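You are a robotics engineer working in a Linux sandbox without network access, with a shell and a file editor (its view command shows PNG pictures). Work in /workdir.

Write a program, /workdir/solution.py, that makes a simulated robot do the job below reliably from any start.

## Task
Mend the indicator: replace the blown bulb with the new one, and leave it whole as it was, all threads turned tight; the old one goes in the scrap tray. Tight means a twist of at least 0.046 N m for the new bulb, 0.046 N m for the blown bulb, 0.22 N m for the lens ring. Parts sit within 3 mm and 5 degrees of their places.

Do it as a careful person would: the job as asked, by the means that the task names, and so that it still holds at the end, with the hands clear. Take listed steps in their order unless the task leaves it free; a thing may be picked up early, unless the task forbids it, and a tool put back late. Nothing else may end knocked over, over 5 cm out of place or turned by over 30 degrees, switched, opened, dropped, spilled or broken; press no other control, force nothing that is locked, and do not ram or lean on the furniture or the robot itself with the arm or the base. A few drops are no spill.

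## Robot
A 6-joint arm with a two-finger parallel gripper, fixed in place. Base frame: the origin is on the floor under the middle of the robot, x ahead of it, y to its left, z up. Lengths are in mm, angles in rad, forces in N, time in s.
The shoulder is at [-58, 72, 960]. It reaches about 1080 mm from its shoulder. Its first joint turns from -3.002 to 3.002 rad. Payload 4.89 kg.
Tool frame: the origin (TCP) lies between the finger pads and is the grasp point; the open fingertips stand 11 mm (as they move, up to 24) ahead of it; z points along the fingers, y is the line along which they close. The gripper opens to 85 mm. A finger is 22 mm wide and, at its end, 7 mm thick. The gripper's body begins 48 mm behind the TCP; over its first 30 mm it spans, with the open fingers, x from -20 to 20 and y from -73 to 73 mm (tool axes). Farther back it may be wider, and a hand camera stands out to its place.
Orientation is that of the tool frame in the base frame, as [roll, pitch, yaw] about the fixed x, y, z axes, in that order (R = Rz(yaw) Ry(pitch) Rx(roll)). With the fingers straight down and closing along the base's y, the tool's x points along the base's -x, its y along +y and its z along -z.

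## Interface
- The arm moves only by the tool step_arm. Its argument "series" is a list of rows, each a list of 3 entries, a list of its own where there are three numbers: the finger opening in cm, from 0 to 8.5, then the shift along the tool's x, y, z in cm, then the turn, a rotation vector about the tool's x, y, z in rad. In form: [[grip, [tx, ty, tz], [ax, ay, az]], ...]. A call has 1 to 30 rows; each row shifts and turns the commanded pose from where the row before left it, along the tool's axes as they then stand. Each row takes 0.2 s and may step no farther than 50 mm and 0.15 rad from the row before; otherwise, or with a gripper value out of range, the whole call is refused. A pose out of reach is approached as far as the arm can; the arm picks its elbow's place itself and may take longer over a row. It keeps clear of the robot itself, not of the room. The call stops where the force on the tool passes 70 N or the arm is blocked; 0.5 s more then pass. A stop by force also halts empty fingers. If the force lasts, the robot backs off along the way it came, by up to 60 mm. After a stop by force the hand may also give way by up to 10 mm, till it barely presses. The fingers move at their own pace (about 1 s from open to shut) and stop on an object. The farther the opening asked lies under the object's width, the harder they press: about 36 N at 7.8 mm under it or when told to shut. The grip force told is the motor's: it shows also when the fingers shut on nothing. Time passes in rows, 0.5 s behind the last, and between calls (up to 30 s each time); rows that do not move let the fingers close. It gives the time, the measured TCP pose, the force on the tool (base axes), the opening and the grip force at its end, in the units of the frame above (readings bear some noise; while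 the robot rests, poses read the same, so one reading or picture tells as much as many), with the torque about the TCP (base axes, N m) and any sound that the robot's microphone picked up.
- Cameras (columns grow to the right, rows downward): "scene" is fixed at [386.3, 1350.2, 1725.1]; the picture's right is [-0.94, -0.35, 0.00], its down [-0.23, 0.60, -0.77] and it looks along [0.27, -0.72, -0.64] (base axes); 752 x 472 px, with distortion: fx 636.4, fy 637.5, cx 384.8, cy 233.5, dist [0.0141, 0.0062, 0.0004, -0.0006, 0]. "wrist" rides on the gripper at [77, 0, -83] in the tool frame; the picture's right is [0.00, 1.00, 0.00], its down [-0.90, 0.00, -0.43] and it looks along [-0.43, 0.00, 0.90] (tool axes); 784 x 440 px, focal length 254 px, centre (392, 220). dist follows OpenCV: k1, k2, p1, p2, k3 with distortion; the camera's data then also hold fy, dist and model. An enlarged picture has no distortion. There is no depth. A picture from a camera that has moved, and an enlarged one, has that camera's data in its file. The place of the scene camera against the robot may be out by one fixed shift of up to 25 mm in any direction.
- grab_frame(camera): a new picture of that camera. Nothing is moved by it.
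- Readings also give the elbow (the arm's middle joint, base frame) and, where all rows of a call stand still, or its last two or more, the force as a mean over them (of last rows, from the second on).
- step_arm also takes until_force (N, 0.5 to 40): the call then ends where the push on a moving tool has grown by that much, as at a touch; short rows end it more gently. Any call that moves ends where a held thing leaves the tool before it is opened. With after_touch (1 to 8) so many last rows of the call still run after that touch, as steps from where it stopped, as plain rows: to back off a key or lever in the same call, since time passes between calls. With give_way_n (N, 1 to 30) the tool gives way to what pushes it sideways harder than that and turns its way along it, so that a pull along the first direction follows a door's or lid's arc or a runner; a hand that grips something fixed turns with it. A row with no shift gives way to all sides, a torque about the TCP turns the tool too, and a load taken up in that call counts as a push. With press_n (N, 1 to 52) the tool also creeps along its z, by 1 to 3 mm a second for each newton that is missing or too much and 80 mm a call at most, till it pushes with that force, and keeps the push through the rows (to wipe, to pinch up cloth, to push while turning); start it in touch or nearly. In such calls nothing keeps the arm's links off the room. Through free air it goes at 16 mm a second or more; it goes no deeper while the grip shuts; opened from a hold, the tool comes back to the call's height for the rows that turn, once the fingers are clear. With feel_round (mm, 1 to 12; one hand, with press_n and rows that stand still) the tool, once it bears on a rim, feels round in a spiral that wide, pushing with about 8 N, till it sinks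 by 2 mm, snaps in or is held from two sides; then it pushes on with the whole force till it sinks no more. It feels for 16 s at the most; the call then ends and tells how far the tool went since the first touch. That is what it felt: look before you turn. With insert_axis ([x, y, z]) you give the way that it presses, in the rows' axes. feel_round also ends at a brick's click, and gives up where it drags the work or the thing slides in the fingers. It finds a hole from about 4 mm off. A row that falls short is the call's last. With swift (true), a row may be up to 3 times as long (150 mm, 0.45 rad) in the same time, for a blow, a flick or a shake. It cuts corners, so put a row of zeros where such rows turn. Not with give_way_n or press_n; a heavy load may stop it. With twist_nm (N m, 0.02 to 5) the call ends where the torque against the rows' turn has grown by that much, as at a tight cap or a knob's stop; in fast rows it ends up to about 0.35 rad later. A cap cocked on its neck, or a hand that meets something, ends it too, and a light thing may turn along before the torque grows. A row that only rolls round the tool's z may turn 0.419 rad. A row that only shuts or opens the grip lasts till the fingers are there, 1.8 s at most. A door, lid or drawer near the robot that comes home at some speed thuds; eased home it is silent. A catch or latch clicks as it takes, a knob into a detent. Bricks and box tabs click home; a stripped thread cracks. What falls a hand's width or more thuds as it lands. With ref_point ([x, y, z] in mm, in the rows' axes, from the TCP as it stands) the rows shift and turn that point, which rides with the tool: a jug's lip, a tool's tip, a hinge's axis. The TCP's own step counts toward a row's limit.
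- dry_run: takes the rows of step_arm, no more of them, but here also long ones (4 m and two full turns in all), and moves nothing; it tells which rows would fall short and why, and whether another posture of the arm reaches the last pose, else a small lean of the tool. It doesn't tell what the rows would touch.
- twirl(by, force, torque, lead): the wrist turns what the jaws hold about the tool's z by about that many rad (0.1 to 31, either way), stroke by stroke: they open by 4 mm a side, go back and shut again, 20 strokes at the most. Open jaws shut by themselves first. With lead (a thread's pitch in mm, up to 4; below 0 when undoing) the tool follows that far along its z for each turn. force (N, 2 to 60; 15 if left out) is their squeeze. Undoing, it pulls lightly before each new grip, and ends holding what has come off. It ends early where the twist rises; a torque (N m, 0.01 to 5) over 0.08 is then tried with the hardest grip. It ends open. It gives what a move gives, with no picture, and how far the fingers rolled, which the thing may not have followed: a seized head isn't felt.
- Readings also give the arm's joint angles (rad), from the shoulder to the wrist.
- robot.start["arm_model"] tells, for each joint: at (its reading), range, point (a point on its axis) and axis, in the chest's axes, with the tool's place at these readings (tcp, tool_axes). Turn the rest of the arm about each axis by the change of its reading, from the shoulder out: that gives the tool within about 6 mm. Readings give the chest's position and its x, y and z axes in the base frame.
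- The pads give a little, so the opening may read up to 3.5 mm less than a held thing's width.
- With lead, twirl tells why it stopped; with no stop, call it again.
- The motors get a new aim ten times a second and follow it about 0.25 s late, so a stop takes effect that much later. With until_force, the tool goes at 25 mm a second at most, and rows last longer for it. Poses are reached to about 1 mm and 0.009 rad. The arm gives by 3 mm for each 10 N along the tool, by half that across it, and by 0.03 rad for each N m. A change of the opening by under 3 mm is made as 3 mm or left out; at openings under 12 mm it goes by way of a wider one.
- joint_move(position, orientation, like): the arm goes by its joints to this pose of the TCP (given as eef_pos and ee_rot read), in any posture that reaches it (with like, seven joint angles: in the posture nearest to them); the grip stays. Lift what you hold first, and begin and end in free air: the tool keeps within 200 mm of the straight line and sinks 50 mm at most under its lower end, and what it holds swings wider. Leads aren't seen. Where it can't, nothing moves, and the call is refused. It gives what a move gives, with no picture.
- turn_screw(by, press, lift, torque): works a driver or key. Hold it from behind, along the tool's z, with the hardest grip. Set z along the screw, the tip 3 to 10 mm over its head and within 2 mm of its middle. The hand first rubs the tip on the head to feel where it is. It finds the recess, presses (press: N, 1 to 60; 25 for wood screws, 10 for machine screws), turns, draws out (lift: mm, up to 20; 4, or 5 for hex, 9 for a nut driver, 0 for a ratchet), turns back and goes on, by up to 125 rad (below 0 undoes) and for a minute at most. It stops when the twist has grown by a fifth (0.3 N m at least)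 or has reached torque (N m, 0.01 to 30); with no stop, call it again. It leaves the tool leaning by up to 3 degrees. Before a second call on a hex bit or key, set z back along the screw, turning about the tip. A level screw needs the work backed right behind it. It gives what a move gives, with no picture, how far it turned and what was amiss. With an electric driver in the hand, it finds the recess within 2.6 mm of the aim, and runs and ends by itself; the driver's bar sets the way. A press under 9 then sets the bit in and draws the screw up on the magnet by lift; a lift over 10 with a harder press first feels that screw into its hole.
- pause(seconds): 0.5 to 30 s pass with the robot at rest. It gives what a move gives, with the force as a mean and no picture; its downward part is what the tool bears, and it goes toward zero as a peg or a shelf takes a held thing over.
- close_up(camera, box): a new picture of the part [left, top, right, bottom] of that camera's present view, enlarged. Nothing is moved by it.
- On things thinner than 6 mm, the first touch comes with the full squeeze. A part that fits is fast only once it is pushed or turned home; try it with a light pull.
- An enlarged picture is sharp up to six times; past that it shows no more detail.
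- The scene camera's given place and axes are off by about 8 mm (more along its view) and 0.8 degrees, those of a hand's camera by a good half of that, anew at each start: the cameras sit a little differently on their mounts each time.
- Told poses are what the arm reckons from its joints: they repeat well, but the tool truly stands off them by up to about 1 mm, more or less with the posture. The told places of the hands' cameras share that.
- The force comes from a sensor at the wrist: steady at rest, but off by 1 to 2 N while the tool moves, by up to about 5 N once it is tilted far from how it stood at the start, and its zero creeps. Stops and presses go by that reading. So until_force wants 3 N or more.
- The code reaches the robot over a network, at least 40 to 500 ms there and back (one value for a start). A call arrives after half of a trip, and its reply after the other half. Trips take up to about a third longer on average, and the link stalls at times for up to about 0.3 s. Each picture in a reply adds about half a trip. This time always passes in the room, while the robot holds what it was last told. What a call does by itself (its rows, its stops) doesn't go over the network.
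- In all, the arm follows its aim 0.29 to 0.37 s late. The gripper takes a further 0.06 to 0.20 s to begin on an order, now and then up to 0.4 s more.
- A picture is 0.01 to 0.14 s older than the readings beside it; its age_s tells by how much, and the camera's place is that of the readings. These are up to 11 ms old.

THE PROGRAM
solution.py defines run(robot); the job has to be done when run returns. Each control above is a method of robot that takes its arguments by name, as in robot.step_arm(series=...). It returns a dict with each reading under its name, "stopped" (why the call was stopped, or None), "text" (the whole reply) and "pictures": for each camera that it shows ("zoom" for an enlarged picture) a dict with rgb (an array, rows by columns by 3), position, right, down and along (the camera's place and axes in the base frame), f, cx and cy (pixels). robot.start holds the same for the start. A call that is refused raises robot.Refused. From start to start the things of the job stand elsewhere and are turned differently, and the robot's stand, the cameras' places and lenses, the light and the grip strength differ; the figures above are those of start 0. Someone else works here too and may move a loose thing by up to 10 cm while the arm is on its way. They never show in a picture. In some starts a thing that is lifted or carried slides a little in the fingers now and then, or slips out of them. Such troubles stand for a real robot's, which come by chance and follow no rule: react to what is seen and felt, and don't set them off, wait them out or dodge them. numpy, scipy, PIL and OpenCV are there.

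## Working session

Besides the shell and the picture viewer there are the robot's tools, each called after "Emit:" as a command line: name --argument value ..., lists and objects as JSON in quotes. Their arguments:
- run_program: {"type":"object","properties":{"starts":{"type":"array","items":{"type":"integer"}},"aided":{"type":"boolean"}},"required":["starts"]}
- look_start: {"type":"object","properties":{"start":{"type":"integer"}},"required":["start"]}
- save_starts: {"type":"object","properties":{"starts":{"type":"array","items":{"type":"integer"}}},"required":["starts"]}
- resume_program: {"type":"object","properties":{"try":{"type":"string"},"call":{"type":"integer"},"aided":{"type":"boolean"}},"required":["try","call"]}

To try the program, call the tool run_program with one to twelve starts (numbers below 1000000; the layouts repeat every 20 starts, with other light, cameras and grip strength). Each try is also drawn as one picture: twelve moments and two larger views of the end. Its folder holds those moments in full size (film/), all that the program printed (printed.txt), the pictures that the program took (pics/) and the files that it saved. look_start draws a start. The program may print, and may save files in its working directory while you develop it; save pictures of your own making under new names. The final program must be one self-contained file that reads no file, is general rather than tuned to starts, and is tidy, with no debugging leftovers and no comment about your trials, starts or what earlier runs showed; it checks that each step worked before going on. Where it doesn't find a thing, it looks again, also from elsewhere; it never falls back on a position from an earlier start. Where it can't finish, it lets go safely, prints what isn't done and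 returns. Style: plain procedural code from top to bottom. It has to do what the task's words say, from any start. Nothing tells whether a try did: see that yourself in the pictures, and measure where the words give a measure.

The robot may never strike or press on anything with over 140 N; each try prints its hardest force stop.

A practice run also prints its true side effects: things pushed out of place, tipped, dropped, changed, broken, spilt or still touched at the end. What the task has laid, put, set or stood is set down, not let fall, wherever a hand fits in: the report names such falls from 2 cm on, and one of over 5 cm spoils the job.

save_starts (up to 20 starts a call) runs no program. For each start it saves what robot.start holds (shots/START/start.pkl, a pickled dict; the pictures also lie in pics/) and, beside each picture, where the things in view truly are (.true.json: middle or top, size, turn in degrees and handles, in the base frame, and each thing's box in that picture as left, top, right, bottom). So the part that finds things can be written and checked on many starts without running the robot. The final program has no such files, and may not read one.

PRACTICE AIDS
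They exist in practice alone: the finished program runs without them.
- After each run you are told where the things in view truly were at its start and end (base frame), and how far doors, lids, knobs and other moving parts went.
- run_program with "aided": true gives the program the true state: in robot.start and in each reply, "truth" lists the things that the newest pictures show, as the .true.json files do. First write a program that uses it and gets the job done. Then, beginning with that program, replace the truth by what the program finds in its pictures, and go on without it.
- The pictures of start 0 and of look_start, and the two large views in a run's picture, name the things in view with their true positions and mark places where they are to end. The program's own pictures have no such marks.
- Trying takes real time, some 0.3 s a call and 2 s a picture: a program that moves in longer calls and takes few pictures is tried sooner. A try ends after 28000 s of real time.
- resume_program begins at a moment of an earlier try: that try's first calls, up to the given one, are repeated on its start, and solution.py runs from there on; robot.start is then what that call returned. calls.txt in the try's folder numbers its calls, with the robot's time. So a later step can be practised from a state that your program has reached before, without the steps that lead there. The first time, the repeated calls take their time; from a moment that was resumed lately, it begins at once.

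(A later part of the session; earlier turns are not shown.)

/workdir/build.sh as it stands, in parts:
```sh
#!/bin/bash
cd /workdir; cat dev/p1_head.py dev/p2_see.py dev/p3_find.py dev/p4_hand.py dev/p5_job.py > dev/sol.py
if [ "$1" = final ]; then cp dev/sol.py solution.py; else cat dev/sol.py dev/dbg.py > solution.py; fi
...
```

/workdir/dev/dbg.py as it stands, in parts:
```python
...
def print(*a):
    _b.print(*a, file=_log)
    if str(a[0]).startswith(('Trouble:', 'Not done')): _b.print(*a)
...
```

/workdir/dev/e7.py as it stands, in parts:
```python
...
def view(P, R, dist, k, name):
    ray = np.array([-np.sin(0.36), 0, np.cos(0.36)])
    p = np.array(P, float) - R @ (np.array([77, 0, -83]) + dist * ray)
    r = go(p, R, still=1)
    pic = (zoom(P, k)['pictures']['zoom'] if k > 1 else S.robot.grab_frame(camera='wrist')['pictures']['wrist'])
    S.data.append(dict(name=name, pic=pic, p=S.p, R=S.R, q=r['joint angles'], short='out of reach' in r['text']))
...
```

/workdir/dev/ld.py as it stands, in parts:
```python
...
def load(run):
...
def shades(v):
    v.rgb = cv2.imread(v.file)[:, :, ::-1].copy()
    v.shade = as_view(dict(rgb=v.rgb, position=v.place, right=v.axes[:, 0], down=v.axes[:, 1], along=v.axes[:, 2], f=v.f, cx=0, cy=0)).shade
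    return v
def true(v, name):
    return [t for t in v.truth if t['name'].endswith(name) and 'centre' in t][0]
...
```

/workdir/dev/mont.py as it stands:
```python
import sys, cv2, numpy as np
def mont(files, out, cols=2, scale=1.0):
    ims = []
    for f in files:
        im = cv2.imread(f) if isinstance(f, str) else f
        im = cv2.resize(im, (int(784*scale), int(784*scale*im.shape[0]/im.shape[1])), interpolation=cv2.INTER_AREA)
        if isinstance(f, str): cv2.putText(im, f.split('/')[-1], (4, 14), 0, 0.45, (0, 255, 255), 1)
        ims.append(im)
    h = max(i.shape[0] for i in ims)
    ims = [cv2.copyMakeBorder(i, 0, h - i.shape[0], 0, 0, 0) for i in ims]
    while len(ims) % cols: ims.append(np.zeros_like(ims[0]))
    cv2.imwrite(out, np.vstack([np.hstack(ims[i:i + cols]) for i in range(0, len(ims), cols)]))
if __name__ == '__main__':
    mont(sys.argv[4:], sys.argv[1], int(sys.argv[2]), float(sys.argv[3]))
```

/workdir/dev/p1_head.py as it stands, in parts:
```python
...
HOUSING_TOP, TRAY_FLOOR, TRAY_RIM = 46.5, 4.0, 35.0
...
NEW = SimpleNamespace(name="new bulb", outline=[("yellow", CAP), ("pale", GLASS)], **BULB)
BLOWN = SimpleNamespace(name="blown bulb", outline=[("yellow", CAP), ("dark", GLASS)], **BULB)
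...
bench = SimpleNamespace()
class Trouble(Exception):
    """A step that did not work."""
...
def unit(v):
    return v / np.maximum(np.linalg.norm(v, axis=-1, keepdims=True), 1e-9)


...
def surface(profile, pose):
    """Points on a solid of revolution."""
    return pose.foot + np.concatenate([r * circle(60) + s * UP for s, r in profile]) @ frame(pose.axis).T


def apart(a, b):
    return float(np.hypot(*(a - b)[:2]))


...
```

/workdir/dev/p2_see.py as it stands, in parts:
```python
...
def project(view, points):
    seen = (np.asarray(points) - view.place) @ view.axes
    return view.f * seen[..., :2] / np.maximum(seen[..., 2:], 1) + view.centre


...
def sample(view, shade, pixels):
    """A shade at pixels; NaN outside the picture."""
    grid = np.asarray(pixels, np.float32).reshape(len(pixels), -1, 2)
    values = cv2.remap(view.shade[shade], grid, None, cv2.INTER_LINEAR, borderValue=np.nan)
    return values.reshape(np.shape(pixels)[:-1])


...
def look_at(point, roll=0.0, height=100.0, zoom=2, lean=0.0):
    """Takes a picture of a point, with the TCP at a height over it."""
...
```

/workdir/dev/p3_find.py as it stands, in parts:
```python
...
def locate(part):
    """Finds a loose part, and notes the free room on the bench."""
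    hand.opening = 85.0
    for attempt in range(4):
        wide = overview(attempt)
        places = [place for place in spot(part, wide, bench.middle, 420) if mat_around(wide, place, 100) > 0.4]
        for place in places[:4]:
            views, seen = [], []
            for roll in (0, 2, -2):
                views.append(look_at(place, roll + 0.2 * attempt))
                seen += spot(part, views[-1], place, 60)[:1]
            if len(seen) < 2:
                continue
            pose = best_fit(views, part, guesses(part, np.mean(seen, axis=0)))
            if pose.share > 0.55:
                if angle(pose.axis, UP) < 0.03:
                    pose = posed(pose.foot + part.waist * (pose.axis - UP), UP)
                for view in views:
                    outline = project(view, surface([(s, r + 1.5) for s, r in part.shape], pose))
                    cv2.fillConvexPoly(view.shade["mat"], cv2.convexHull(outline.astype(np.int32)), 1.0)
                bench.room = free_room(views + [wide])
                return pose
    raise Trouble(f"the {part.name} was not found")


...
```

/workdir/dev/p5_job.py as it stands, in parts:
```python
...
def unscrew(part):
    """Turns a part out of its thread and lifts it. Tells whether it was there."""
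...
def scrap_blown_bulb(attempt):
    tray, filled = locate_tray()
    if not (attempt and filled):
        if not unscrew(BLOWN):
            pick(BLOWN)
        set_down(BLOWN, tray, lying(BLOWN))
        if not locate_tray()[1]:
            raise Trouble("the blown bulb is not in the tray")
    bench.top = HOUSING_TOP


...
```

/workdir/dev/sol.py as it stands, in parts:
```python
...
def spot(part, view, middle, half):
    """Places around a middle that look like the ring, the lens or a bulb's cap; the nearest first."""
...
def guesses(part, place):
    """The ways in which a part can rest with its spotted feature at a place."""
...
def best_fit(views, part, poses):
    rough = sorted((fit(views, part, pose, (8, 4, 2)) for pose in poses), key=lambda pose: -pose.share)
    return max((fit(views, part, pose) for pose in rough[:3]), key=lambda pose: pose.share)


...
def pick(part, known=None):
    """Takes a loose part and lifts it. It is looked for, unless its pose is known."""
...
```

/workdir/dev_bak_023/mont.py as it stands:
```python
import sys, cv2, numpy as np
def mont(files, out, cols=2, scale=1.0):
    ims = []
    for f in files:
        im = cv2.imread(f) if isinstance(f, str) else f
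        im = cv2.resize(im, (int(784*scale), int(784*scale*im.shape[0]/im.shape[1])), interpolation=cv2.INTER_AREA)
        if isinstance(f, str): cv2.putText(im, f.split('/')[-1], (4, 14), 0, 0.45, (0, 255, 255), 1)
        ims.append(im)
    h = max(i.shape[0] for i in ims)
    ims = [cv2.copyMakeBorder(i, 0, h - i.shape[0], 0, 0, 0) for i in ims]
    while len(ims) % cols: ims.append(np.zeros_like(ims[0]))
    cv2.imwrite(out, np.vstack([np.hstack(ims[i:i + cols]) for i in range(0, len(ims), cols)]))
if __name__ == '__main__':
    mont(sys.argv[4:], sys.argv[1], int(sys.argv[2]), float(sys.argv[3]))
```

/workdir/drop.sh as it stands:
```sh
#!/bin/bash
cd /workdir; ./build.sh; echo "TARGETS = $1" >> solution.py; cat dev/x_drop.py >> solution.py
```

```bash
cd /workdir && cat > dev/t_conf.py <<'EOF'
from ld import *
import sys
for run in sys.argv[1:]:
    run=run.split('/')[-1]
    V=list(load(run).values())
    out=[]
    for name in ('new bulb','blown bulb'):
        def above(v):
            t=[t for t in v.truth if t['name']==name and 'centre' in t]
            if not t or v.f<450 or v.w<80 or t[0]['centre'][2]>765: return False
            d=np.array(t[0]['centre'])-v.p; return np.linalg.norm(np.cross(d,v.R[:,2]))<35 and np.linalg.norm(d)>85
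        idx=[i for i in range(len(V)-2) if all(above(v) for v in V[i:i+3])]
        if not idx: continue
        vs=[shades(v) for v in V[idx[0]:idx[0]+3]]; c=np.array(true(vs[0],name)['centre'])
        seen=sum([spot(NEW,v,c,60)[:1] for v in vs],[])
        if len(seen)<2: continue
        res=[]
        for part in (NEW,BLOWN):
            p=best_fit(vs,part,guesses(part,np.mean(seen,0)))
            glass=np.median([np.median(sample(v,'pale',project(v,surface([(32,7),(32,3)],p)))) for v in vs])
            mat=np.median(vs[0].shade['pale'][vs[0].shade['mat']>0.2])
            res.append('%s %.2f (r %.1f)'%(part.name[0],p.share,glass/mat))
        out.append(name+': '+' '.join(res))
    print(run,' | '.join(out))
EOF
python3 dev/t_conf.py runs/029_start20[0-9] runs/031_start227 runs/031_start235 runs/033_start25[019] runs/024_start138 runs/024_start136 runs/023_start125
```

```text
029_start200 new bulb: n 0.97 (r 3.4) b 0.46 (r 0.9) | blown bulb: n 0.32 (r 0.8) b 0.69 (r 1.1)
029_start201 new bulb: n 1.00 (r 2.9) b 0.45 (r 2.8)
029_start202 new bulb: n 1.00 (r 3.7) b 0.45 (r 3.7)
029_start203 new bulb: n 0.99 (r 3.8) b 0.44 (r 3.7)
029_start204 new bulb: n 1.00 (r 3.0) b 0.45 (r 3.0)
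029_start205 new bulb: n 0.97 (r 4.2) b 0.45 (r 4.2) | blown bulb: n 0.33 (r 0.8) b 0.65 (r 0.8)
029_start206 new bulb: n 1.00 (r 3.5) b 0.46 (r 3.3)
029_start207 new bulb: n 0.99 (r 3.3) b 0.45 (r 3.3)
029_start208 new bulb: n 1.00 (r 3.2) b 0.45 (r 3.2)
029_start209 new bulb: n 0.94 (r 3.1) b 0.45 (r 3.0) | blown bulb: n 0.31 (r 0.8) b 0.65 (r 1.0)
031_start227 new bulb: n 1.00 (r 3.8) b 0.45 (r 3.8) | blown bulb: n 0.38 (r 1.0) b 0.75 (r 1.0)
031_start235 new bulb: n 0.99 (r 3.0) b 0.45 (r 3.0) | blown bulb: n 0.32 (r 0.7) b 0.71 (r 0.9)
033_start250 new bulb: n 1.00 (r 3.6) b 0.45 (r 3.6) | blown bulb: n 0.46 (r 1.0) b 0.89 (r 1.0)
033_start251 new bulb: n 0.99 (r 3.1) b 0.45 (r 3.2) | blown bulb: n 0.45 (r 1.0) b 0.91 (r 1.0)
033_start259 new bulb: n 0.98 (r 2.8) b 0.44 (r 2.8) | blown bulb: n 0.52 (r 0.9) b 0.67 (r 0.9)
024_start138 new bulb: n 0.97 (r 3.1) b 0.44 (r 3.1) | blown bulb: n 0.30 (r 2.1) b 0.71 (r 1.0)
024_start136 new bulb: n 0.99 (r 2.9) b 0.45 (r 2.8) | blown bulb: n 0.31 (r 1.8) b 0.80 (r 1.0)
023_start125 new bulb: n 0.96 (r 3.5) b 0.45 (r 3.5)
```

```bash
cd /workdir && python3 - <<'EOF'
def sub(path, old, new):
    s = open(path).read()
    assert s.count(old) == 1, (path, old, s.count(old))
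    open(path, 'w').write(s.replace(old, new))
sub('dev/p1_head.py', '''def apart(a, b):
''', '''def crossing(rays):
    """The point nearest to some rays, each given by two of its points."""
    across = [np.eye(3) - np.outer(unit(b - a), unit(b - a)) for a, b in rays]
    return np.linalg.solve(sum(across), sum(m @ a for m, (a, _) in zip(across, rays)))


def apart(a, b):
''')
sub('dev/p3_find.py', '''            views, seen = [], []
            for roll in (0, 2, -2):
                views.append(look_at(place, roll + 0.2 * attempt))
                seen += spot(part, views[-1], place, 60)[:1]
            if len(seen) < 2:
                continue
            pose = best_fit(views, part, guesses(part, np.mean(seen, axis=0)))
''', '''            views = [look_at(place, roll + 0.2 * attempt) for roll in (0, 2, -2)]
            rays = [(view.place, seen) for view in views for seen in spot(part, view, place, 60)[:1]]
            if len(rays) < 2:
                continue
            on_bench = np.mean([seen for _, seen in rays], axis=0)
            pose = best_fit(views, part, guesses(part, on_bench) + guesses(part, crossing(rays)))
''')
sub('dev/p5_job.py', '''        if not unscrew(BLOWN):
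            pick(BLOWN)
''', '''        fitted = unscrew(BLOWN)
        bench.top = HOUSING_TOP
        if not fitted:
            pick(BLOWN)
''')
sub('dev/p5_job.py', '''            raise Trouble("the blown bulb is not in the tray")
    bench.top = HOUSING_TOP
''', '''            raise Trouble("the blown bulb is not in the tray")
''')
EOF
./drop.sh "[('take_ring_off', RING, (70, 115)), ('fit_ring', RING, (155, 200))]"
```

```text
(no output)
```

Emit:
run_program --starts '[222,224,227,228,230,233]' --aided true

```text
start 222: the program ran to its end; ended at 649 s after 275 calls; force stops 0; side effects: none; picture: runs/034_start222/film.png
truly, at the start (base frame, mm): indicator lens middle [750.0, 350.0, 802.0], turned -90.0 degrees; new bulb middle [644.0, 376.0, 750.0], turned 25.0 degrees; lens ring middle [750.0, 350.0, 787.0], turned -90.0 degrees; scrap tray top [770.0, 110.0, 744.0], turned -90.0 degrees; scrap tray middle [770.0, 110.0, 757.0], turned -90.0 degrees
truly, at the end (base frame, mm): indicator lens middle [750.0, 349.0, 802.0], turned -123.0 degrees; lens ring middle [750.0, 350.0, 787.0], turned 111.0 degrees; blown bulb middle [774.0, 109.0, 754.0], turned -131.0 degrees; scrap tray top [770.0, 110.0, 744.0], turned -90.0 degrees; spare holder middle [760.0, 540.0, 754.0], turned -90.0 degrees; scrap tray middle [770.0, 110.0, 757.0], turned -90.0 degrees; leaflet middle [1056.0, 363.0, 873.0], turned -87.0 degrees
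INJECT fit_ring at [-52. -28. 114.] -> []
Trouble: the lens ring slipped out of the fingers

start 224: the program ran to its end; ended at 513 s after 223 calls; force stops 0; side effects: none; picture: runs/034_start224/film.png
truly, at the start (base frame, mm): indicator lens middle [700.0, 450.0, 802.0], turned -90.0 degrees; new bulb middle [603.0, 571.0, 751.0], turned 175.0 degrees; lens ring middle [700.0, 450.0, 787.0], turned -90.0 degrees; scrap tray top [720.0, 210.0, 744.0], turned -90.0 degrees
truly, at the end (base frame, mm): indicator lens middle [700.0, 450.0, 802.0], turned -111.0 degrees; lens ring middle [700.0, 450.0, 787.0], turned -38.0 degrees; blown bulb middle [720.0, 214.0, 754.0], turned -125.0 degrees; scrap tray top [720.0, 210.0, 744.0], turned -90.0 degrees; spare holder middle [710.0, 640.0, 754.0], turned -90.0 degrees; leaflet middle [952.0, 376.0, 873.0], turned -72.0 degrees; scrap tray middle [720.0, 210.0, 757.0], turned -90.0 degrees
INJECT take_ring_off at [-30.  -0. 115.] -> (array([-86.,  -0.,   8.]), 0)
Trouble: the lens ring slipped out of the fingers

start 227: the program ran to its end; ended at 562 s after 255 calls; force stops 0; side effects: none; picture: runs/034_start227/film.png
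truly, at the start (base frame, mm): indicator lens middle [650.0, 500.0, 802.0], turned -90.0 degrees; new bulb middle [557.0, 482.0, 751.0], turned -66.0 degrees; lens ring middle [650.0, 500.0, 787.0], turned -90.0 degrees; scrap tray top [670.0, 260.0, 744.0], turned -90.0 degrees
truly, at the end (base frame, mm): indicator lens middle [650.0, 500.0, 802.0], turned -87.0 degrees; lens ring middle [578.0, 487.0, 770.0], turned 107.0 degrees; blown bulb middle [666.0, 259.0, 754.0], turned -118.0 degrees; scrap tray top [670.0, 260.0, 744.0], turned -90.0 degrees; spare holder middle [660.0, 690.0, 754.0], turned -90.0 degrees; scrap tray middle [670.0, 260.0, 757.0], turned -90.0 degrees; leaflet middle [947.0, 370.0, 873.0], turned -82.0 degrees
INJECT take_ring_off at [-46.  24. 115.] -> (array([-72., -13.,  30.]), 90)
Trouble: the lens ring slipped out of the fingers
Trouble: the lens ring was not found
Trouble: the lens ring was not found
Trouble: the lens ring was not found
Trouble: the lens ring was not found
Trouble: the lens ring was not found
Trouble: the lens ring was not found
Not done: fit ring

start 228: the program ran to its end; ended at 760 s after 315 calls; force stops 0; side effects: none; picture: runs/034_start228/film.png
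truly, at the start (base frame, mm): indicator lens middle [650.0, 300.0, 802.0], turned -90.0 degrees; new bulb middle [568.0, 402.0, 751.0], turned 14.0 degrees; lens ring middle [650.0, 300.0, 787.0], turned -90.0 degrees; scrap tray top [670.0, 60.0, 744.0], turned -90.0 degrees
truly, at the end (base frame, mm): indicator lens middle [650.0, 300.0, 802.0], turned -90.0 degrees; lens ring middle [650.0, 300.0, 787.0], turned 144.0 degrees; blown bulb middle [669.0, 63.0, 754.0], turned -138.0 degrees; scrap tray top [670.0, 60.0, 744.0], turned -90.0 degrees; spare holder middle [660.0, 490.0, 754.0], turned -90.0 degrees; leaflet middle [931.0, 295.0, 873.0], turned -75.0 degrees; scrap tray middle [670.0, 60.0, 757.0], turned -90.0 degrees
INJECT take_ring_off at [-38.  -0. 115.] -> (array([-105.,   -2.,    8.]), 180)
Trouble: the lens ring slipped out of the fingers
Trouble: the lens ring slipped out of the fingers
Trouble: the lens ring slipped out of the fingers

start 230: the program ran to its end; ended at 633 s after 281 calls; force stops 0; side effects: none; picture: runs/034_start230/film.png
truly, at the start (base frame, mm): indicator lens middle [750.0, 300.0, 802.0], turned -90.0 degrees; new bulb middle [683.0, 423.0, 751.0], turned 173.0 degrees; lens ring middle [750.0, 300.0, 787.0], turned -90.0 degrees; scrap tray top [770.0, 60.0, 744.0], turned -90.0 degrees; scrap tray middle [770.0, 60.0, 757.0], turned -90.0 degrees
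truly, at the end (base frame, mm): indicator lens middle [750.0, 300.0, 802.0], turned -72.0 degrees; lens ring middle [673.0, 331.0, 756.0], turned -100.0 degrees; blown bulb middle [772.0, 59.0, 754.0], turned -138.0 degrees; scrap tray top [770.0, 60.0, 744.0], turned -90.0 degrees; spare holder middle [760.0, 490.0, 754.0], turned -90.0 degrees; leaflet middle [1016.0, 349.0, 873.0], turned -86.0 degrees; scrap tray middle [770.0, 60.0, 757.0], turned -90.0 degrees
Trouble: the lens is no longer where it was seen
INJECT fit_ring at [-32.  -1. 115.] -> (array([-77.,  32.,  17.]), 163)
Trouble: the lens ring slipped out of the fingers
Trouble: the lens ring was not found
Trouble: the lens ring was not found
Trouble: the lens ring was not found
Trouble: the lens ring was not found
Trouble: the lens ring was not found
Not done: fit ring

start 233: the program ran to its end; ended at 779 s after 337 calls; force stops 0; side effects: none; picture: runs/034_start233/film.png
truly, at the start (base frame, mm): indicator lens middle [700.0, 350.0, 802.0], turned -90.0 degrees; new bulb middle [813.0, 430.0, 751.0], turned 57.0 degrees; lens ring middle [700.0, 350.0, 787.0], turned -90.0 degrees; scrap tray top [720.0, 110.0, 744.0], turned -90.0 degrees
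truly, at the end (base frame, mm): indicator lens middle [700.0, 350.0, 802.0], turned -90.0 degrees; lens ring middle [700.0, 350.0, 787.0], turned 178.0 degrees; blown bulb middle [722.0, 112.0, 754.0], turned -137.0 degrees; scrap tray top [720.0, 110.0, 744.0], turned -90.0 degrees; spare holder middle [710.0, 540.0, 754.0], turned -90.0 degrees; scrap tray middle [720.0, 110.0, 757.0], turned -90.0 degrees; leaflet middle [1023.0, 418.0, 873.0], turned -93.0 degrees
INJECT fit_ring at [-32.  -0. 115.] -> (array([-88.,  17.,   8.]), 180)
Trouble: the lens ring slipped out of the fingers
Trouble: the fingers missed the lens ring
Trouble: the lens ring is no longer where it was seen
```

```bash
cd /workdir && ls && wc -l dev/p*.py && cat build.sh drop.sh && cat dev/p1_head.py dev/p2_see.py
```

```text
__pycache__
build.sh
data
dev
dev_bak_023
drop.sh
pics
runs
shots
solution.py
start0
  249 dev/p1_head.py
  254 dev/p2_see.py
  122 dev/p3_find.py
  194 dev/p4_hand.py
  216 dev/p5_job.py
 1035 total
#!/bin/bash
cd /workdir; cat dev/p1_head.py dev/p2_see.py dev/p3_find.py dev/p4_hand.py dev/p5_job.py > dev/sol.py
if [ "$1" = final ]; then cp dev/sol.py solution.py; else cat dev/sol.py dev/dbg.py > solution.py; fi
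python3 -m py_compile solution.py
#!/bin/bash
cd /workdir; ./build.sh; echo "TARGETS = $1" >> solution.py; cat dev/x_drop.py >> solution.py
"""Mend the indicator: ring off, lens off, blown bulb to the tray, new bulb in, lens on, ring on.

Lengths are in mm, angles in rad, forces in N and torques in N m. Every part is a solid of
revolution; its pose is the middle of its foot and the direction of its axis.
"""
from types import SimpleNamespace

import cv2
import numpy as np
from scipy.optimize import least_squares
from scipy.spatial.transform import Rotation

UP = np.array([0.0, 0.0, 1.0])
ATTEMPTS = 6

# The arm and the hand. Boxes are (x, y, z) ranges in the tool frame.
ARM_LENGTH, SIDE_OFFSET, WRIST_LINK, TOOL_LENGTH = 817.0, 134.0, 100.0, 242.0
ROLL_LIMIT = 2.85  # of the last joint, either way
STROKE = 2.45  # how far the wrist rolls, either way, to turn a thread
MOST_TILT = 0.87  # of the tool against a part that is to be stood up
CLEAR = 115  # the height of the TCP at which empty fingers pass over everything
CAMERA = np.array([77.0, 0.0, -83.0])
HAND_BOXES = [((-20, 20), (-73, 73), (-85, -45)), ((-38, 38), (-38, 38), (-190, -95)),
              ((40, 98), (-15, 15), (-112, -77)), ((-58, -35), (-20, 20), (-120, -80)),
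              ((-65, 65), (-65, 65), (-300, -190))]

# The indicator, in the frame of its plate: x points away from the label, z is over the bench.
USUAL_BENCH = 740.0
SCREWS = np.array([[-45, -55, 17.3], [-45, 55, 17.3], [45, -55, 17.3], [45, 55, 17.3],
                   [0, -39, 25.3], [0, 39, 25.3]])
LABEL = np.array([-42.0, 0.0, 14.0])
HOUSING_TOP, TRAY_FLOOR, TRAY_RIM = 46.5, 4.0, 35.0

# The parts.
#   shape        its (height, radius) profile
#   outline      its convex pieces, each with the shade in which it stands out
#   waist, width how far from its foot it is gripped, and how wide it is there
#   squeeze      the opening that holds it
#   slope        how its axis rises when it lies on its side
#   seat, entry  the height of its foot when it is home, and when it rests on its thread
#   carry        the height of the TCP that takes it over the indicator
#   twist        what it is tightened to, well over what is asked
CAP = [(0.3, 7.25), (16, 7.25)]
GLASS = [(16, 8.6), (20, 10), (24, 11.2), (28, 12.1), (32, 12.5), (35, 12.5), (38, 11.8),
         (41.1, 10.7), (44.1, 8.3), (45.5, 5.5), (46.5, 3), (47, 0.3)]
BULB = dict(shape=CAP + GLASS, length=47, waist=33.5, width=25, squeeze=20, slope=0.16,
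            seat=27.5, entry=28.3, carry=100, turns=0.25, twist=0.11)
NEW = SimpleNamespace(name="new bulb", outline=[("yellow", CAP), ("pale", GLASS)], **BULB)
BLOWN = SimpleNamespace(name="blown bulb", outline=[("yellow", CAP), ("dark", GLASS)], **BULB)
SPIGOT, FLANGE = [(0, 19), (5, 19)], [(4.8, 25.2), (7.5, 25.2)]
DOME = [(7.5, 21.8), (33, 21.9), (37.7, 18.5), (39.5, 14), (41, 5)]
LENS = SimpleNamespace(name="lens", outline=[("orange", piece) for piece in (SPIGOT, FLANGE, DOME)],
                       shape=SPIGOT + FLANGE + DOME, length=41, waist=23, width=43, squeeze=37, slope=-0.12,
                       seat=42, entry=42, carry=120)
RING = SimpleNamespace(name="lens ring", outline=[("bare", [(16, 28.8)]), ("mat", [(16, 22)])],
                       shape=[(0, 30), (16, 30)], length=16, waist=14, width=60, squeeze=51, slope=0.0,
                       seat=39, entry=43, carry=115, turns=2, twist=0.33)
UPTURNED_RING = [("bare", [(0, 28.8)]), ("mat", [(12.5, 22)])]

hand = SimpleNamespace()
bench = SimpleNamespace()


class Trouble(Exception):
    """A step that did not work."""


# ---------------------------------------------------------------- geometry

def unit(v):
    return v / np.maximum(np.linalg.norm(v, axis=-1, keepdims=True), 1e-9)


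def turn(vector):
    return Rotation.from_rotvec(vector).as_matrix()


def angle(a, b):
    return float(np.arccos(np.clip(a @ b, -1, 1)))


def swing(a, b):
    """The shortest turn from direction a to direction b, as a rotation vector."""
    return unit(np.cross(a, b)) * angle(a, b)


def frame(axis):
    """Some axes whose z is the given one."""
    x = unit(np.cross(np.eye(3)[np.abs(axis).argmin()], axis))
    return np.column_stack([x, np.cross(axis, x), axis])


def level(heading):
    return np.array([np.cos(heading), np.sin(heading), 0.0])


def over(point, height):
    """The point at a height over the bench."""
    return np.array([point[0], point[1], bench.z + height])


def circle(count):
    angles = np.linspace(0, 2 * np.pi, count, endpoint=False)
    return np.column_stack([np.cos(angles), np.sin(angles), 0 * angles])


def posed(foot, axis):
    return SimpleNamespace(foot=foot, axis=axis)


def surface(profile, pose):
    """Points on a solid of revolution."""
    return pose.foot + np.concatenate([r * circle(60) + s * UP for s, r in profile]) @ frame(pose.axis).T


def crossing(rays):
    """The point nearest to some rays, each given by two of its points."""
    across = [np.eye(3) - np.outer(unit(b - a), unit(b - a)) for a, b in rays]
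    return np.linalg.solve(sum(across), sum(m @ a for m, (a, _) in zip(across, rays)))


def apart(a, b):
    return float(np.hypot(*(a - b)[:2]))


# ---------------------------------------------------------------- the arm

def posture(place, axes):
    """For a tool pose: the reach that the arm has to spare, and the angle of its last joint."""
    wrist = place - TOOL_LENGTH * axes[:, 2] - hand.shoulder
    offset = np.arcsin(min(1.0, SIDE_OFFSET / np.hypot(*wrist[:2])))
    side = level(np.arctan2(wrist[1], wrist[0]) - offset + np.pi / 2)
    link = unit(np.cross(axes[:, 2], side))
    spare = ARM_LENGTH - np.linalg.norm(wrist - WRIST_LINK * link - SIDE_OFFSET * side)
    return spare, np.arctan2(link @ axes[:, 1], -link @ axes[:, 0])


def strain(place, axes):
    """How near a tool pose takes the arm to its limits; infinite beyond them."""
    spare, roll = posture(place, axes)
    return 4 / spare + 0.1 * abs(roll) if spare > 12 and abs(roll) < ROLL_LIMIT else np.inf


def facing(point, roll=0.0, lean=0.0):
    """Tool axes that point down and lean outward; at no roll the camera is on the robot's side."""
    out = point - hand.shoulder
    heading = np.arctan2(out[1], out[0]) - np.arcsin(min(1.0, SIDE_OFFSET / np.hypot(*out[:2])))
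    return turn(heading * UP) @ turn([0, np.pi - lean, 0]) @ turn(roll * UP)


def note(reply):
    hand.reply = reply
    hand.place = np.array(reply["eef_pos"], float)
    hand.axes = Rotation.from_euler("xyz", reply["ee_rot"]).as_matrix()


def send(rows, **stops):
    note(hand.robot.step_arm(series=rows, **stops))
    return not hand.reply["stopped"]


def still(count):
    return [[hand.opening / 10, [0, 0, 0], [0, 0, 0]]] * count


def take_stock(weight=1.0):
    """Draws the reckoning of the commanded pose towards the measured pose."""
    hand.aim = hand.aim + weight * (hand.place - hand.aim)
    hand.aim_axes = turn(weight * Rotation.from_matrix(hand.axes @ hand.aim_axes.T).as_rotvec()) @ hand.aim_axes


def move(place, axes=None, arc=0.14, step=35.0, **stops):
    """Moves the TCP along a line, in rows of at most an arc and a step. Tells whether nothing stopped it."""
    start, start_axes = hand.aim, hand.aim_axes
    axes = start_axes if axes is None else axes
    tip = swing(start_axes[:, 2], axes[:, 2])
    roll = Rotation.from_matrix((turn(tip) @ start_axes).T @ axes).as_rotvec()[2]
    joint_turn = posture(place, axes)[1] - posture(start, start_axes)[1]
    roll += 2 * np.pi * round((joint_turn - roll) / (2 * np.pi))
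    count = 1 + int(max(np.linalg.norm(place - start) / step, np.hypot(np.linalg.norm(tip), roll) / arc))
    rows, here, here_axes = [], start, start_axes
    for t in np.linspace(0, 1, count + 1)[1:]:
        # The robot takes shifts in tenths of a millimetre; each row makes up for the rounding before it.
        shift = np.round(here_axes.T @ (start + t * (place - start) - here), 1)
        next_axes = turn(t * tip) @ start_axes @ turn(t * roll * UP)
        rows.append([hand.opening / 10, (shift / 10).tolist(),
                     Rotation.from_matrix(here_axes.T @ next_axes).as_rotvec().tolist()])
        here, here_axes = here + here_axes @ shift, next_axes
    rows += still(2)
    arrived = all(send(rows[i:i + 30], **stops) for i in range(0, len(rows), 30))
    hand.aim, hand.aim_axes = here, axes
    if not arrived:
        take_stock()
    elif place[2] > bench.z + 95:
        take_stock(1.0 if np.linalg.norm(hand.place - here) > 1.2 else 0.3)
    return arrived


def travel(place, axes=None):
    """A move through free air. It goes on after a held thing has left the fingers."""
    axes = hand.aim_axes if axes is None else axes
    for _ in range(3):
        if move(place, axes):
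            return
        if "held thing" not in hand.reply["stopped"]:
            break
    raise Trouble("the arm was stopped on its way: " + hand.reply["stopped"])


def feel(place, force=4.0, step=4.0):
    """Moves gently towards a place. Tells whether something was touched on the way."""
    for _ in range(3):
        if move(place, step=step, until_force=force):
            return False
        if "held thing" not in hand.reply["stopped"]:
            break
    return True


def jaws(opening):
    hand.opening = float(opening)
    if not send(still(1)):
        take_stock()
        send(still(1))


def holding(part):
    return hand.reply["width"] > hand.opening + 1.5 and hand.reply["width"] > part.width - 4


def fingertip(opening):
    """How far the fingertips stand ahead of the TCP."""
    return np.sqrt(57.15 ** 2 - (opening / 2 - 4.9) ** 2) - 32.3


def rise(height):
    """Takes the TCP straight up to a height over the bench, leaning outward if the reach ends."""
    if hand.aim[2] < bench.z + height:
        travel(*within_reach(over(hand.aim, height), hand.aim_axes))


def within_reach(place, axes):
    across = np.cross(unit((place - hand.shoulder) * [1, 1, 0]), UP)
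    for lean in np.arange(0, 0.8, 0.04):
        if posture(place, turn(lean * across) @ axes)[0] > 5:
            break
    return place, turn(lean * across) @ axes


# ---------------------------------------------------------------- pictures

def as_view(picture, place=None):
    """A picture with its camera, and the shades in which the things of the job stand out."""
    r, g, b = cv2.split(cv2.GaussianBlur(picture["rgb"].astype(np.float32), (0, 0), 0.8))
    top = np.maximum(np.maximum(r, g), b) + 10
    mat = (np.minimum(g, b) - r) / top
    shade = dict(mat=mat, bare=-mat, pale=r / 150, dark=-np.log(top) / 2,
                 brass=(np.minimum(r, g) - b) / top, yellow=(g - b) / top, orange=(r - b) / top, red=(r - g) / top,
                 light=np.log(np.minimum(r, b) + 10))
    place = picture["position"] if place is None else place
    axes = np.column_stack([picture[name] for name in ("right", "down", "along")])
    return SimpleNamespace(shade=shade, place=np.array(place), axes=axes, f=picture["f"],
                           centre=np.array([picture["cx"], picture["cy"]]) - 0.5)


def mounted(view, mount):
    """The view with the shift and turn of the camera on its mount taken into account."""
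    return SimpleNamespace(**dict(vars(view), place=view.place + view.axes @ mount[:3],
                                  axes=view.axes @ turn(mount[3:] / 1000)))


def project(view, points):
    seen = (np.asarray(points) - view.place) @ view.axes
    return view.f * seen[..., :2] / np.maximum(seen[..., 2:], 1) + view.centre


def on_level(view, pixel, height):
    """Where a pixel's ray meets the plane at a height over the bench."""
    ray = view.axes @ np.append((pixel - view.centre) / view.f, 1)
    return view.place + ray * (bench.z + height - view.place[2]) / min(ray[2], -1e-3)


def sample(view, shade, pixels):
    """A shade at pixels; NaN outside the picture."""
    grid = np.asarray(pixels, np.float32).reshape(len(pixels), -1, 2)
    values = cv2.remap(view.shade[shade], grid, None, cv2.INTER_LINEAR, borderValue=np.nan)
    return values.reshape(np.shape(pixels)[:-1])


def square(middle, half, step):
    """A level grid of points; x grows along its rows."""
    line = np.arange(-half, half + step / 2, step)
    return middle + np.stack(np.broadcast_arrays(line[None], line[:, None], 0.0), -1)


def snap(point=None, zoom=1):
    """A picture of the hand's camera, enlarged around a point if asked."""
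    if zoom == 1:
        picture = hand.robot.grab_frame(camera="wrist")["pictures"]["wrist"]
    else:
        seen = (hand.axes.T @ (point - hand.place) - CAMERA) @ hand.camera_axes
        half = hand.camera_centre / zoom
        middle = hand.camera_centre + hand.camera_f * seen[:2] / seen[2]
        middle = np.clip(middle, half, 2 * hand.camera_centre - half)
        box = [int(round(edge)) for edge in (*(middle - half), *(middle + half))]
        picture = hand.robot.close_up(camera="wrist", box=box)["pictures"]["zoom"]
    return mounted(as_view(picture, hand.place + hand.axes @ CAMERA), hand.mount)


def look_at(point, roll=0.0, height=100.0, zoom=2, lean=0.0):
    """Takes a picture of a point, with the TCP at a height over it."""
    for lean in np.arange(lean, 0.9, 0.05):
        axes = facing(point, roll, lean)
        place = point - axes[:, 2] * height / np.cos(lean)
        if strain(place, axes) < np.inf:
            break
    else:
        raise Trouble("a place to look from is out of reach")
    rise(min(CLEAR, place[2] - bench.z))
    travel(place, axes)
    return snap(point, zoom)


def blobs(view, mask, height, least, most):
    """The patches of a mask whose size (mm², seen squarely) fits, as (middle, size, pixels)."""
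    count, labels, stats, middles = cv2.connectedComponentsWithStats(mask.astype(np.uint8))
    found = []
    for i in 1 + np.flatnonzero(stats[1:, cv2.CC_STAT_AREA] >= 8):
        middle = on_level(view, middles[i], height)
        offset = middle - view.place
        depth = offset @ view.axes[:, 2]
        size = stats[i, cv2.CC_STAT_AREA] * (depth / view.f) ** 2 * depth / np.linalg.norm(offset)
        if least < size < most and apart(middle, hand.shoulder) < 1150:
            found.append((middle, size, np.argwhere(labels == i)[:, ::-1]))
    return found


def is_orange(view):
    return (view.shade["orange"] > 0.5) & (view.shade["brass"] > 0.13) & (view.shade["red"] > 0.33)


def is_brass(view):
    return (view.shade["brass"] > 0.3) & (view.shade["red"] < 0.33)


def is_red(view):
    return (view.shade["red"] > 0.35) & (view.shade["brass"] < 0.1)


def mat_around(view, point, radius):
    """The share of a circle on the bench that shows bare mat."""
    return float(np.mean(sample(view, "mat", project(view, over(point, 0) + radius * circle(60))) > 0.2))


def find_round(view, shade, middle, half, radii, step):
    """The best match to a flat ring that is strong in a shade, within a level square.

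    radii: of its hole, of its rim, and up to which its surroundings count.
    """
    hole, rim, outer = radii
    distance = np.linalg.norm(square(np.zeros(3), outer, step), axis=-1)
    pattern = np.clip(np.minimum(distance - hole, rim - distance) / (3 * step) + 0.5, 0, 1)
    grid = square(middle, half + outer, step)
    image = sample(view, shade, project(view, grid))
    image = np.nan_to_num(image, nan=float(np.median(view.shade[shade][::8, ::8])))
    match = cv2.matchTemplate(image, pattern.astype(np.float32), cv2.TM_CCOEFF_NORMED,
                              mask=(distance < outer).astype(np.float32))
    match[~(np.abs(match) <= 1)] = 0
    row, column = np.unravel_index(match.argmax(), match.shape)
    return grid[row + len(distance) // 2, column + len(distance) // 2], float(match.max())


def silhouette(view, part, foot, axis):
    """Piece by piece: its shade, its visible outline (from the foot), the pixels and their normals."""
    hulls = []
    for shade, profile in UPTURNED_RING if part is RING and axis[2] < 0 else part.outline:
        points = surface(profile, posed(0, axis))
        pixels = project(view, foot + points).astype(np.float32)
        corners = cv2.convexHull(pixels, returnPoints=False).ravel()
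        corners = np.append(corners, corners[0])
        hulls.append((shade, points[corners], pixels[corners], len(profile) > 1))
    pieces = []
    for shade, points, hull, _ in hulls:
        run = np.append(0, np.cumsum(np.linalg.norm(np.diff(hull, axis=0), axis=1)))
        even = np.linspace(0, run[-1], 64, endpoint=False)
        points = np.column_stack([np.interp(even, run, values) for values in points.T])
        pixels = project(view, foot + points)
        normals = unit(np.roll(pixels, -1, 0) - np.roll(pixels, 1, 0))[:, ::-1] * [1, -1]
        covers = [other for _, _, other, solid in hulls if solid and other is not hull]
        shown = [all(cv2.pointPolygonTest(c, tuple(p), True) < -1 for c in covers) for p in pixels]
        if any(shown):
            pieces.append((shade, points[shown], pixels[shown], normals[shown]))
    return pieces


def fit(views, part, pose, spans=(5, 3, 1.5, 0.8, 0.8)):
    """Draws a part's outline onto the edges in the views. Gives its pose and the share that agrees."""
    foot, axis = pose.foot, pose.axis
    for span in spans:
        edges, total = [], 1
        for view in views:
            scale = view.f / np.linalg.norm(foot - view.place)
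            steps = np.arange(-span * scale - 2, span * scale + 2.1, 0.5)
            for shade, points, pixels, normals in silhouette(view, part, foot, axis):
                values = sample(view, shade, pixels[:, None] + steps[:, None] * normals[:, None])
                drop = np.nan_to_num(values[:, :-4] - values[:, 4:])
                best = (drop * np.exp(-0.5 * (steps[2:-2] / span / scale) ** 2)).argmax(1)
                clear = drop[np.arange(len(best)), best] > 0.08
                found = pixels + steps[2:-2][best, None] * normals
                edges.append((view, points[clear], found[clear], normals[clear] / scale))
                total += len(best)
        across = frame(axis)[:, :2] / 30

        def misses(change):
            tipped = turn(across @ change[3:]).T
            return np.concatenate([((project(view, foot + change[:3] + points @ tipped) - found) * normals).sum(1)
                                   for view, points, found, normals in edges] + [0.05 * change])

        result = least_squares(misses, np.zeros(5), loss="cauchy", f_scale=span / 4, max_nfev=10)
        foot, axis = foot + result.x[:3], turn(across @ result.x[3:]) @ axis
    return SimpleNamespace(foot=foot, axis=axis, share=(np.abs(result.fun[:-5]) < 0.6).sum() / total)


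# ---------------------------------------------------------------- finding the indicator

def spot_indicator(view):
    """The orange lens that has mat all round its plate; those drawn on the card have not."""
    lenses = [middle for middle, _, _ in blobs(view, is_orange(view), 65, 700, 3500)
              if apart(middle, hand.shoulder) < 950 and mat_around(view, middle, 125) > 0.5]
    return max(lenses, key=lambda middle: mat_around(view, middle, 125), default=None)


def spot_plate(view):
    """The rough middle and heading of the plate, from the lens and the label beside it."""
    lens = spot_indicator(view)
    labels = [blob for blob in blobs(view, is_brass(view), LABEL[2], 300, 1500)
              if lens is not None and apart(blob[0], lens) < 75]
    if not labels:
        raise Trouble("the indicator's label is not in sight")
    middle, _, pixels = max(labels, key=lambda blob: blob[1])
    spread = np.cov(np.array([on_level(view, pixel, LABEL[2])[:2] for pixel in pixels]).T)
    back = np.append(np.linalg.eigh(spread)[1][:, 0], 0)
    back *= np.sign(back @ (lens - middle))
    return over(middle - LABEL[0] * back, 0), np.arctan2(back[1], back[0])


def calibrate(views, middle, heading):
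    """Solves for the camera's mount and the plate's pose from the screws."""
    def screws(guess):
        return guess[6:9] + SCREWS @ turn(guess[9] * UP).T

    def misses(guess):
        true_views = [mounted(view, guess[:6]) for view in views]
        return np.concatenate([project(true_views[k], screws(guess)[i]) - pixel for k, i, pixel in seen]
                              + [guess[:6] / 30])

    guess = np.r_[np.zeros(6), middle, heading]
    for half, step in ((16, 0.3), (4, 0.2), (1.5, 0.1)):
        seen = []
        for k, view in enumerate(views):
            view = mounted(view, guess[:6])
            for i, screw in enumerate(screws(guess)):
                found, match = find_round(view, "light", screw, half, (2.1, 9, 3.3), step)
                if match > 0.8:
                    seen.append((k, i, project(view, found)))
        if len(seen) < 3 * len(views):
            raise Trouble("too few of the plate's screws are in sight")
        result = least_squares(misses, guess, loss="soft_l1", f_scale=0.7)
        guess = result.x
    if np.percentile(np.abs(result.fun), 90) > 1.5:
        raise Trouble("the views of the plate's screws disagree")
    return guess


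def find_indicator(attempt):
    """Finds the indicator and the bench's height, and learns how the hand's camera sits."""
    rough = None if attempt % 2 else spot_indicator(as_view(hand.robot.start["pictures"]["scene"]))
    if rough is None:
        rough = hand.shoulder + 600 * level((0.5, 0.7, 1.2, -0.1, -0.7, 1.7)[attempt])
    rise(310)
    lens = spot_indicator(look_at(over(rough, 0), 0.2 * attempt, height=310, zoom=1))
    if lens is None:
        raise Trouble("the indicator is not in sight")
    plate = spot_plate(look_at(over(lens, 20), 0.3 - 0.2 * attempt, height=170))
    views = [look_at(over(plate[0], 20), roll + 0.1 * attempt, height, lean=lean) for roll, height, lean in
             ((1.8, 125, 0), (0.3, 110, 0.4), (0.2, 170, 0), (-1.3, 125, 0), (-2.6, 115, 0.5))]
    solved = calibrate(views, *plate)
    hand.mount = solved[:6]
    bench.z, bench.middle, bench.axes = solved[8], solved[6:9], turn(solved[9] * UP)


def begin(robot):
    """Sets up what is known of the hand and the bench before anything moves."""
    start = robot.start
    hand.robot, hand.opening, hand.part, hand.mount = robot, 85.0, None, np.zeros(6)
    note(start)
    hand.aim, hand.aim_axes = hand.place, hand.axes
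    hand.shoulder = np.array(start["chest position"]) + start["arm_model"]["point"][0]
    wrist = as_view(start["pictures"]["wrist"])
    hand.camera_axes, hand.camera_f, hand.camera_centre = hand.axes.T @ wrist.axes, wrist.f, wrist.centre + 0.5
    bench.z, bench.top = USUAL_BENCH, LENS.seat + LENS.length
```

```bash
cd /workdir && cat dev/p3_find.py
```

```text
# ---------------------------------------------------------------- finding the loose things

def on_plate(points):
    return (points - bench.middle) @ bench.axes


def overview(attempt=0):
    """A picture of the whole work place; each attempt takes it from elsewhere."""
    side, roll = ((0, 0), (150, 0.6), (-150, -0.6), (0, 1.6))[attempt % 4]
    return look_at(bench.middle + bench.axes @ [-40, side, 0], roll, height=280, zoom=1)


def free_room(views):
    """A function that tells how far points stand, sideways, from the things on the bench.

    Room is free where some view shows the mat behind it. Behind the indicator, all else counts as
    the card, which is tall and leans back.
    """
    grid = square(bench.middle, 480, 2)
    back, side, _ = np.moveaxis(on_plate(grid), -1, 0)
    plate = (np.abs(back) < 55) & (np.abs(side) < 65)
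    fixed = np.select([np.hypot(back, side) < 30, (np.abs(back) < 31) & (np.abs(side) < 47)], [bench.top, 25], 17)
    taken, layers = np.ones(plate.shape, bool), []
    for height in range(0, 92, 4):
        if height < 46:
            for view in views:
                taken &= ~(sample(view, "mat", project(view, grid + height * UP)) > 0.2)
        else:
            taken &= back > 100
        free = ~np.where(plate, fixed > height, taken)
        layers.append(2 * cv2.distanceTransform(free.astype(np.uint8), cv2.DIST_L2, 5))
    layers = np.array(layers)

    def room(points):
        receding = 0.4 * np.maximum(points[..., 2:] - bench.z - 90, 0) * bench.axes[:, 0]
        cells = np.round((points - receding - grid[0, 0] - 3 * UP) / [2, 2, 4]).astype(int)[..., ::-1]
        return layers[tuple(np.moveaxis(np.clip(cells, 0, np.array(layers.shape) - 1), -1, 0))]

    return room


def free_spot(radius=70):
    """The nearest place on the robot's side of the indicator that has bare mat all round."""
    places = square(bench.middle, 300, 10).reshape(-1, 3)
    places = places[(on_plate(places)[:, 0] < -60) & np.array([330 < apart(p, hand.shoulder) < 850 for p in places])]
    return places[(5 * np.minimum(bench.room(places), radius) - np.linalg.norm(places - bench.middle, axis=1)).argmax()]


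def spot(part, view, middle, half):
    """Places around a middle that look like the ring, the lens or a bulb's cap; the nearest first."""
    if part is RING:
        place, match = find_round(view, "bare", over(middle, RING.length), half, (22, 29, 36), 1.5)
        return [place] if match > 0.55 else []
    found = blobs(view, is_orange(view), 22, 700, 4000) if part is LENS else blobs(view, is_brass(view), 10, 40, 420)
    places = [place for place, _, _ in found if apart(place, middle) < half]
    return sorted(places, key=lambda place: apart(place, middle))


def guesses(part, place):
    """The ways in which a part can rest with its spotted feature at a place."""
    if part is RING:
        return [posed(place - RING.length * UP, UP), posed(place, -UP)]
    mark = 20 if part is LENS else 8
    axes = [UP, -UP, *unit(circle(12) + part.slope * UP)]
    return [posed(place - mark * axis, axis) for axis in axes]


def best_fit(views, part, poses):
    rough = sorted((fit(views, part, pose, (8, 4, 2)) for pose in poses), key=lambda pose: -pose.share)
    return max((fit(views, part, pose) for pose in rough[:3]), key=lambda pose: pose.share)


def locate(part):
    """Finds a loose part, and notes the free room on the bench."""
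    hand.opening = 85.0
    for attempt in range(4):
        wide = overview(attempt)
        places = [place for place in spot(part, wide, bench.middle, 420) if mat_around(wide, place, 100) > 0.4]
        for place in places[:4]:
            views = [look_at(place, roll + 0.2 * attempt) for roll in (0, 2, -2)]
            rays = [(view.place, seen) for view in views for seen in spot(part, view, place, 60)[:1]]
            if len(rays) < 2:
                continue
            on_bench = np.mean([seen for _, seen in rays], axis=0)
            pose = best_fit(views, part, guesses(part, on_bench) + guesses(part, crossing(rays)))
            if pose.share > 0.55:
                if angle(pose.axis, UP) < 0.03:
                    pose = posed(pose.foot + part.waist * (pose.axis - UP), UP)
                for view in views:
                    outline = project(view, surface([(s, r + 1.5) for s, r in part.shape], pose))
                    cv2.fillConvexPoly(view.shade["mat"], cv2.convexHull(outline.astype(np.int32)), 1.0)
                bench.room = free_room(views + [wide])
                return pose
    raise Trouble(f"the {part.name} was not found")


def spot_tray(view):
    """The middle of the scrap tray's floor and the tray's outline in the picture, or None."""
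    trays = blobs(view, is_red(view), 20, 5000, 25000)
    if not trays:
        return None
    outline = cv2.convexHull(max(trays, key=lambda blob: blob[1])[2].astype(np.int32))
    rim = np.array([on_level(view, pixel, TRAY_RIM)[:2] for pixel in outline[:, 0]], np.float32)
    return over(cv2.minAreaRect(rim)[0], TRAY_FLOOR), outline


def locate_tray():
    """Finds the tray. Gives the middle of its floor, and whether a dark bulb lies in it."""
    hand.opening = 85.0
    for attempt in range(4):
        wide = overview(attempt)
        rough = spot_tray(wide)
        view = rough and look_at(rough[0], height=190, zoom=1.5)
        tray = view and spot_tray(view)
        if tray:
            inside = cv2.fillConvexPoly(np.zeros(view.shade["red"].shape, np.uint8), tray[1], 1) > 0
            filled = bool(blobs(view, inside & (view.shade["red"] < 0.2), 15, 250, 1000))
            bench.room = free_room([wide, view])
            return tray[0], filled
    raise Trouble("the scrap tray was not found")
```

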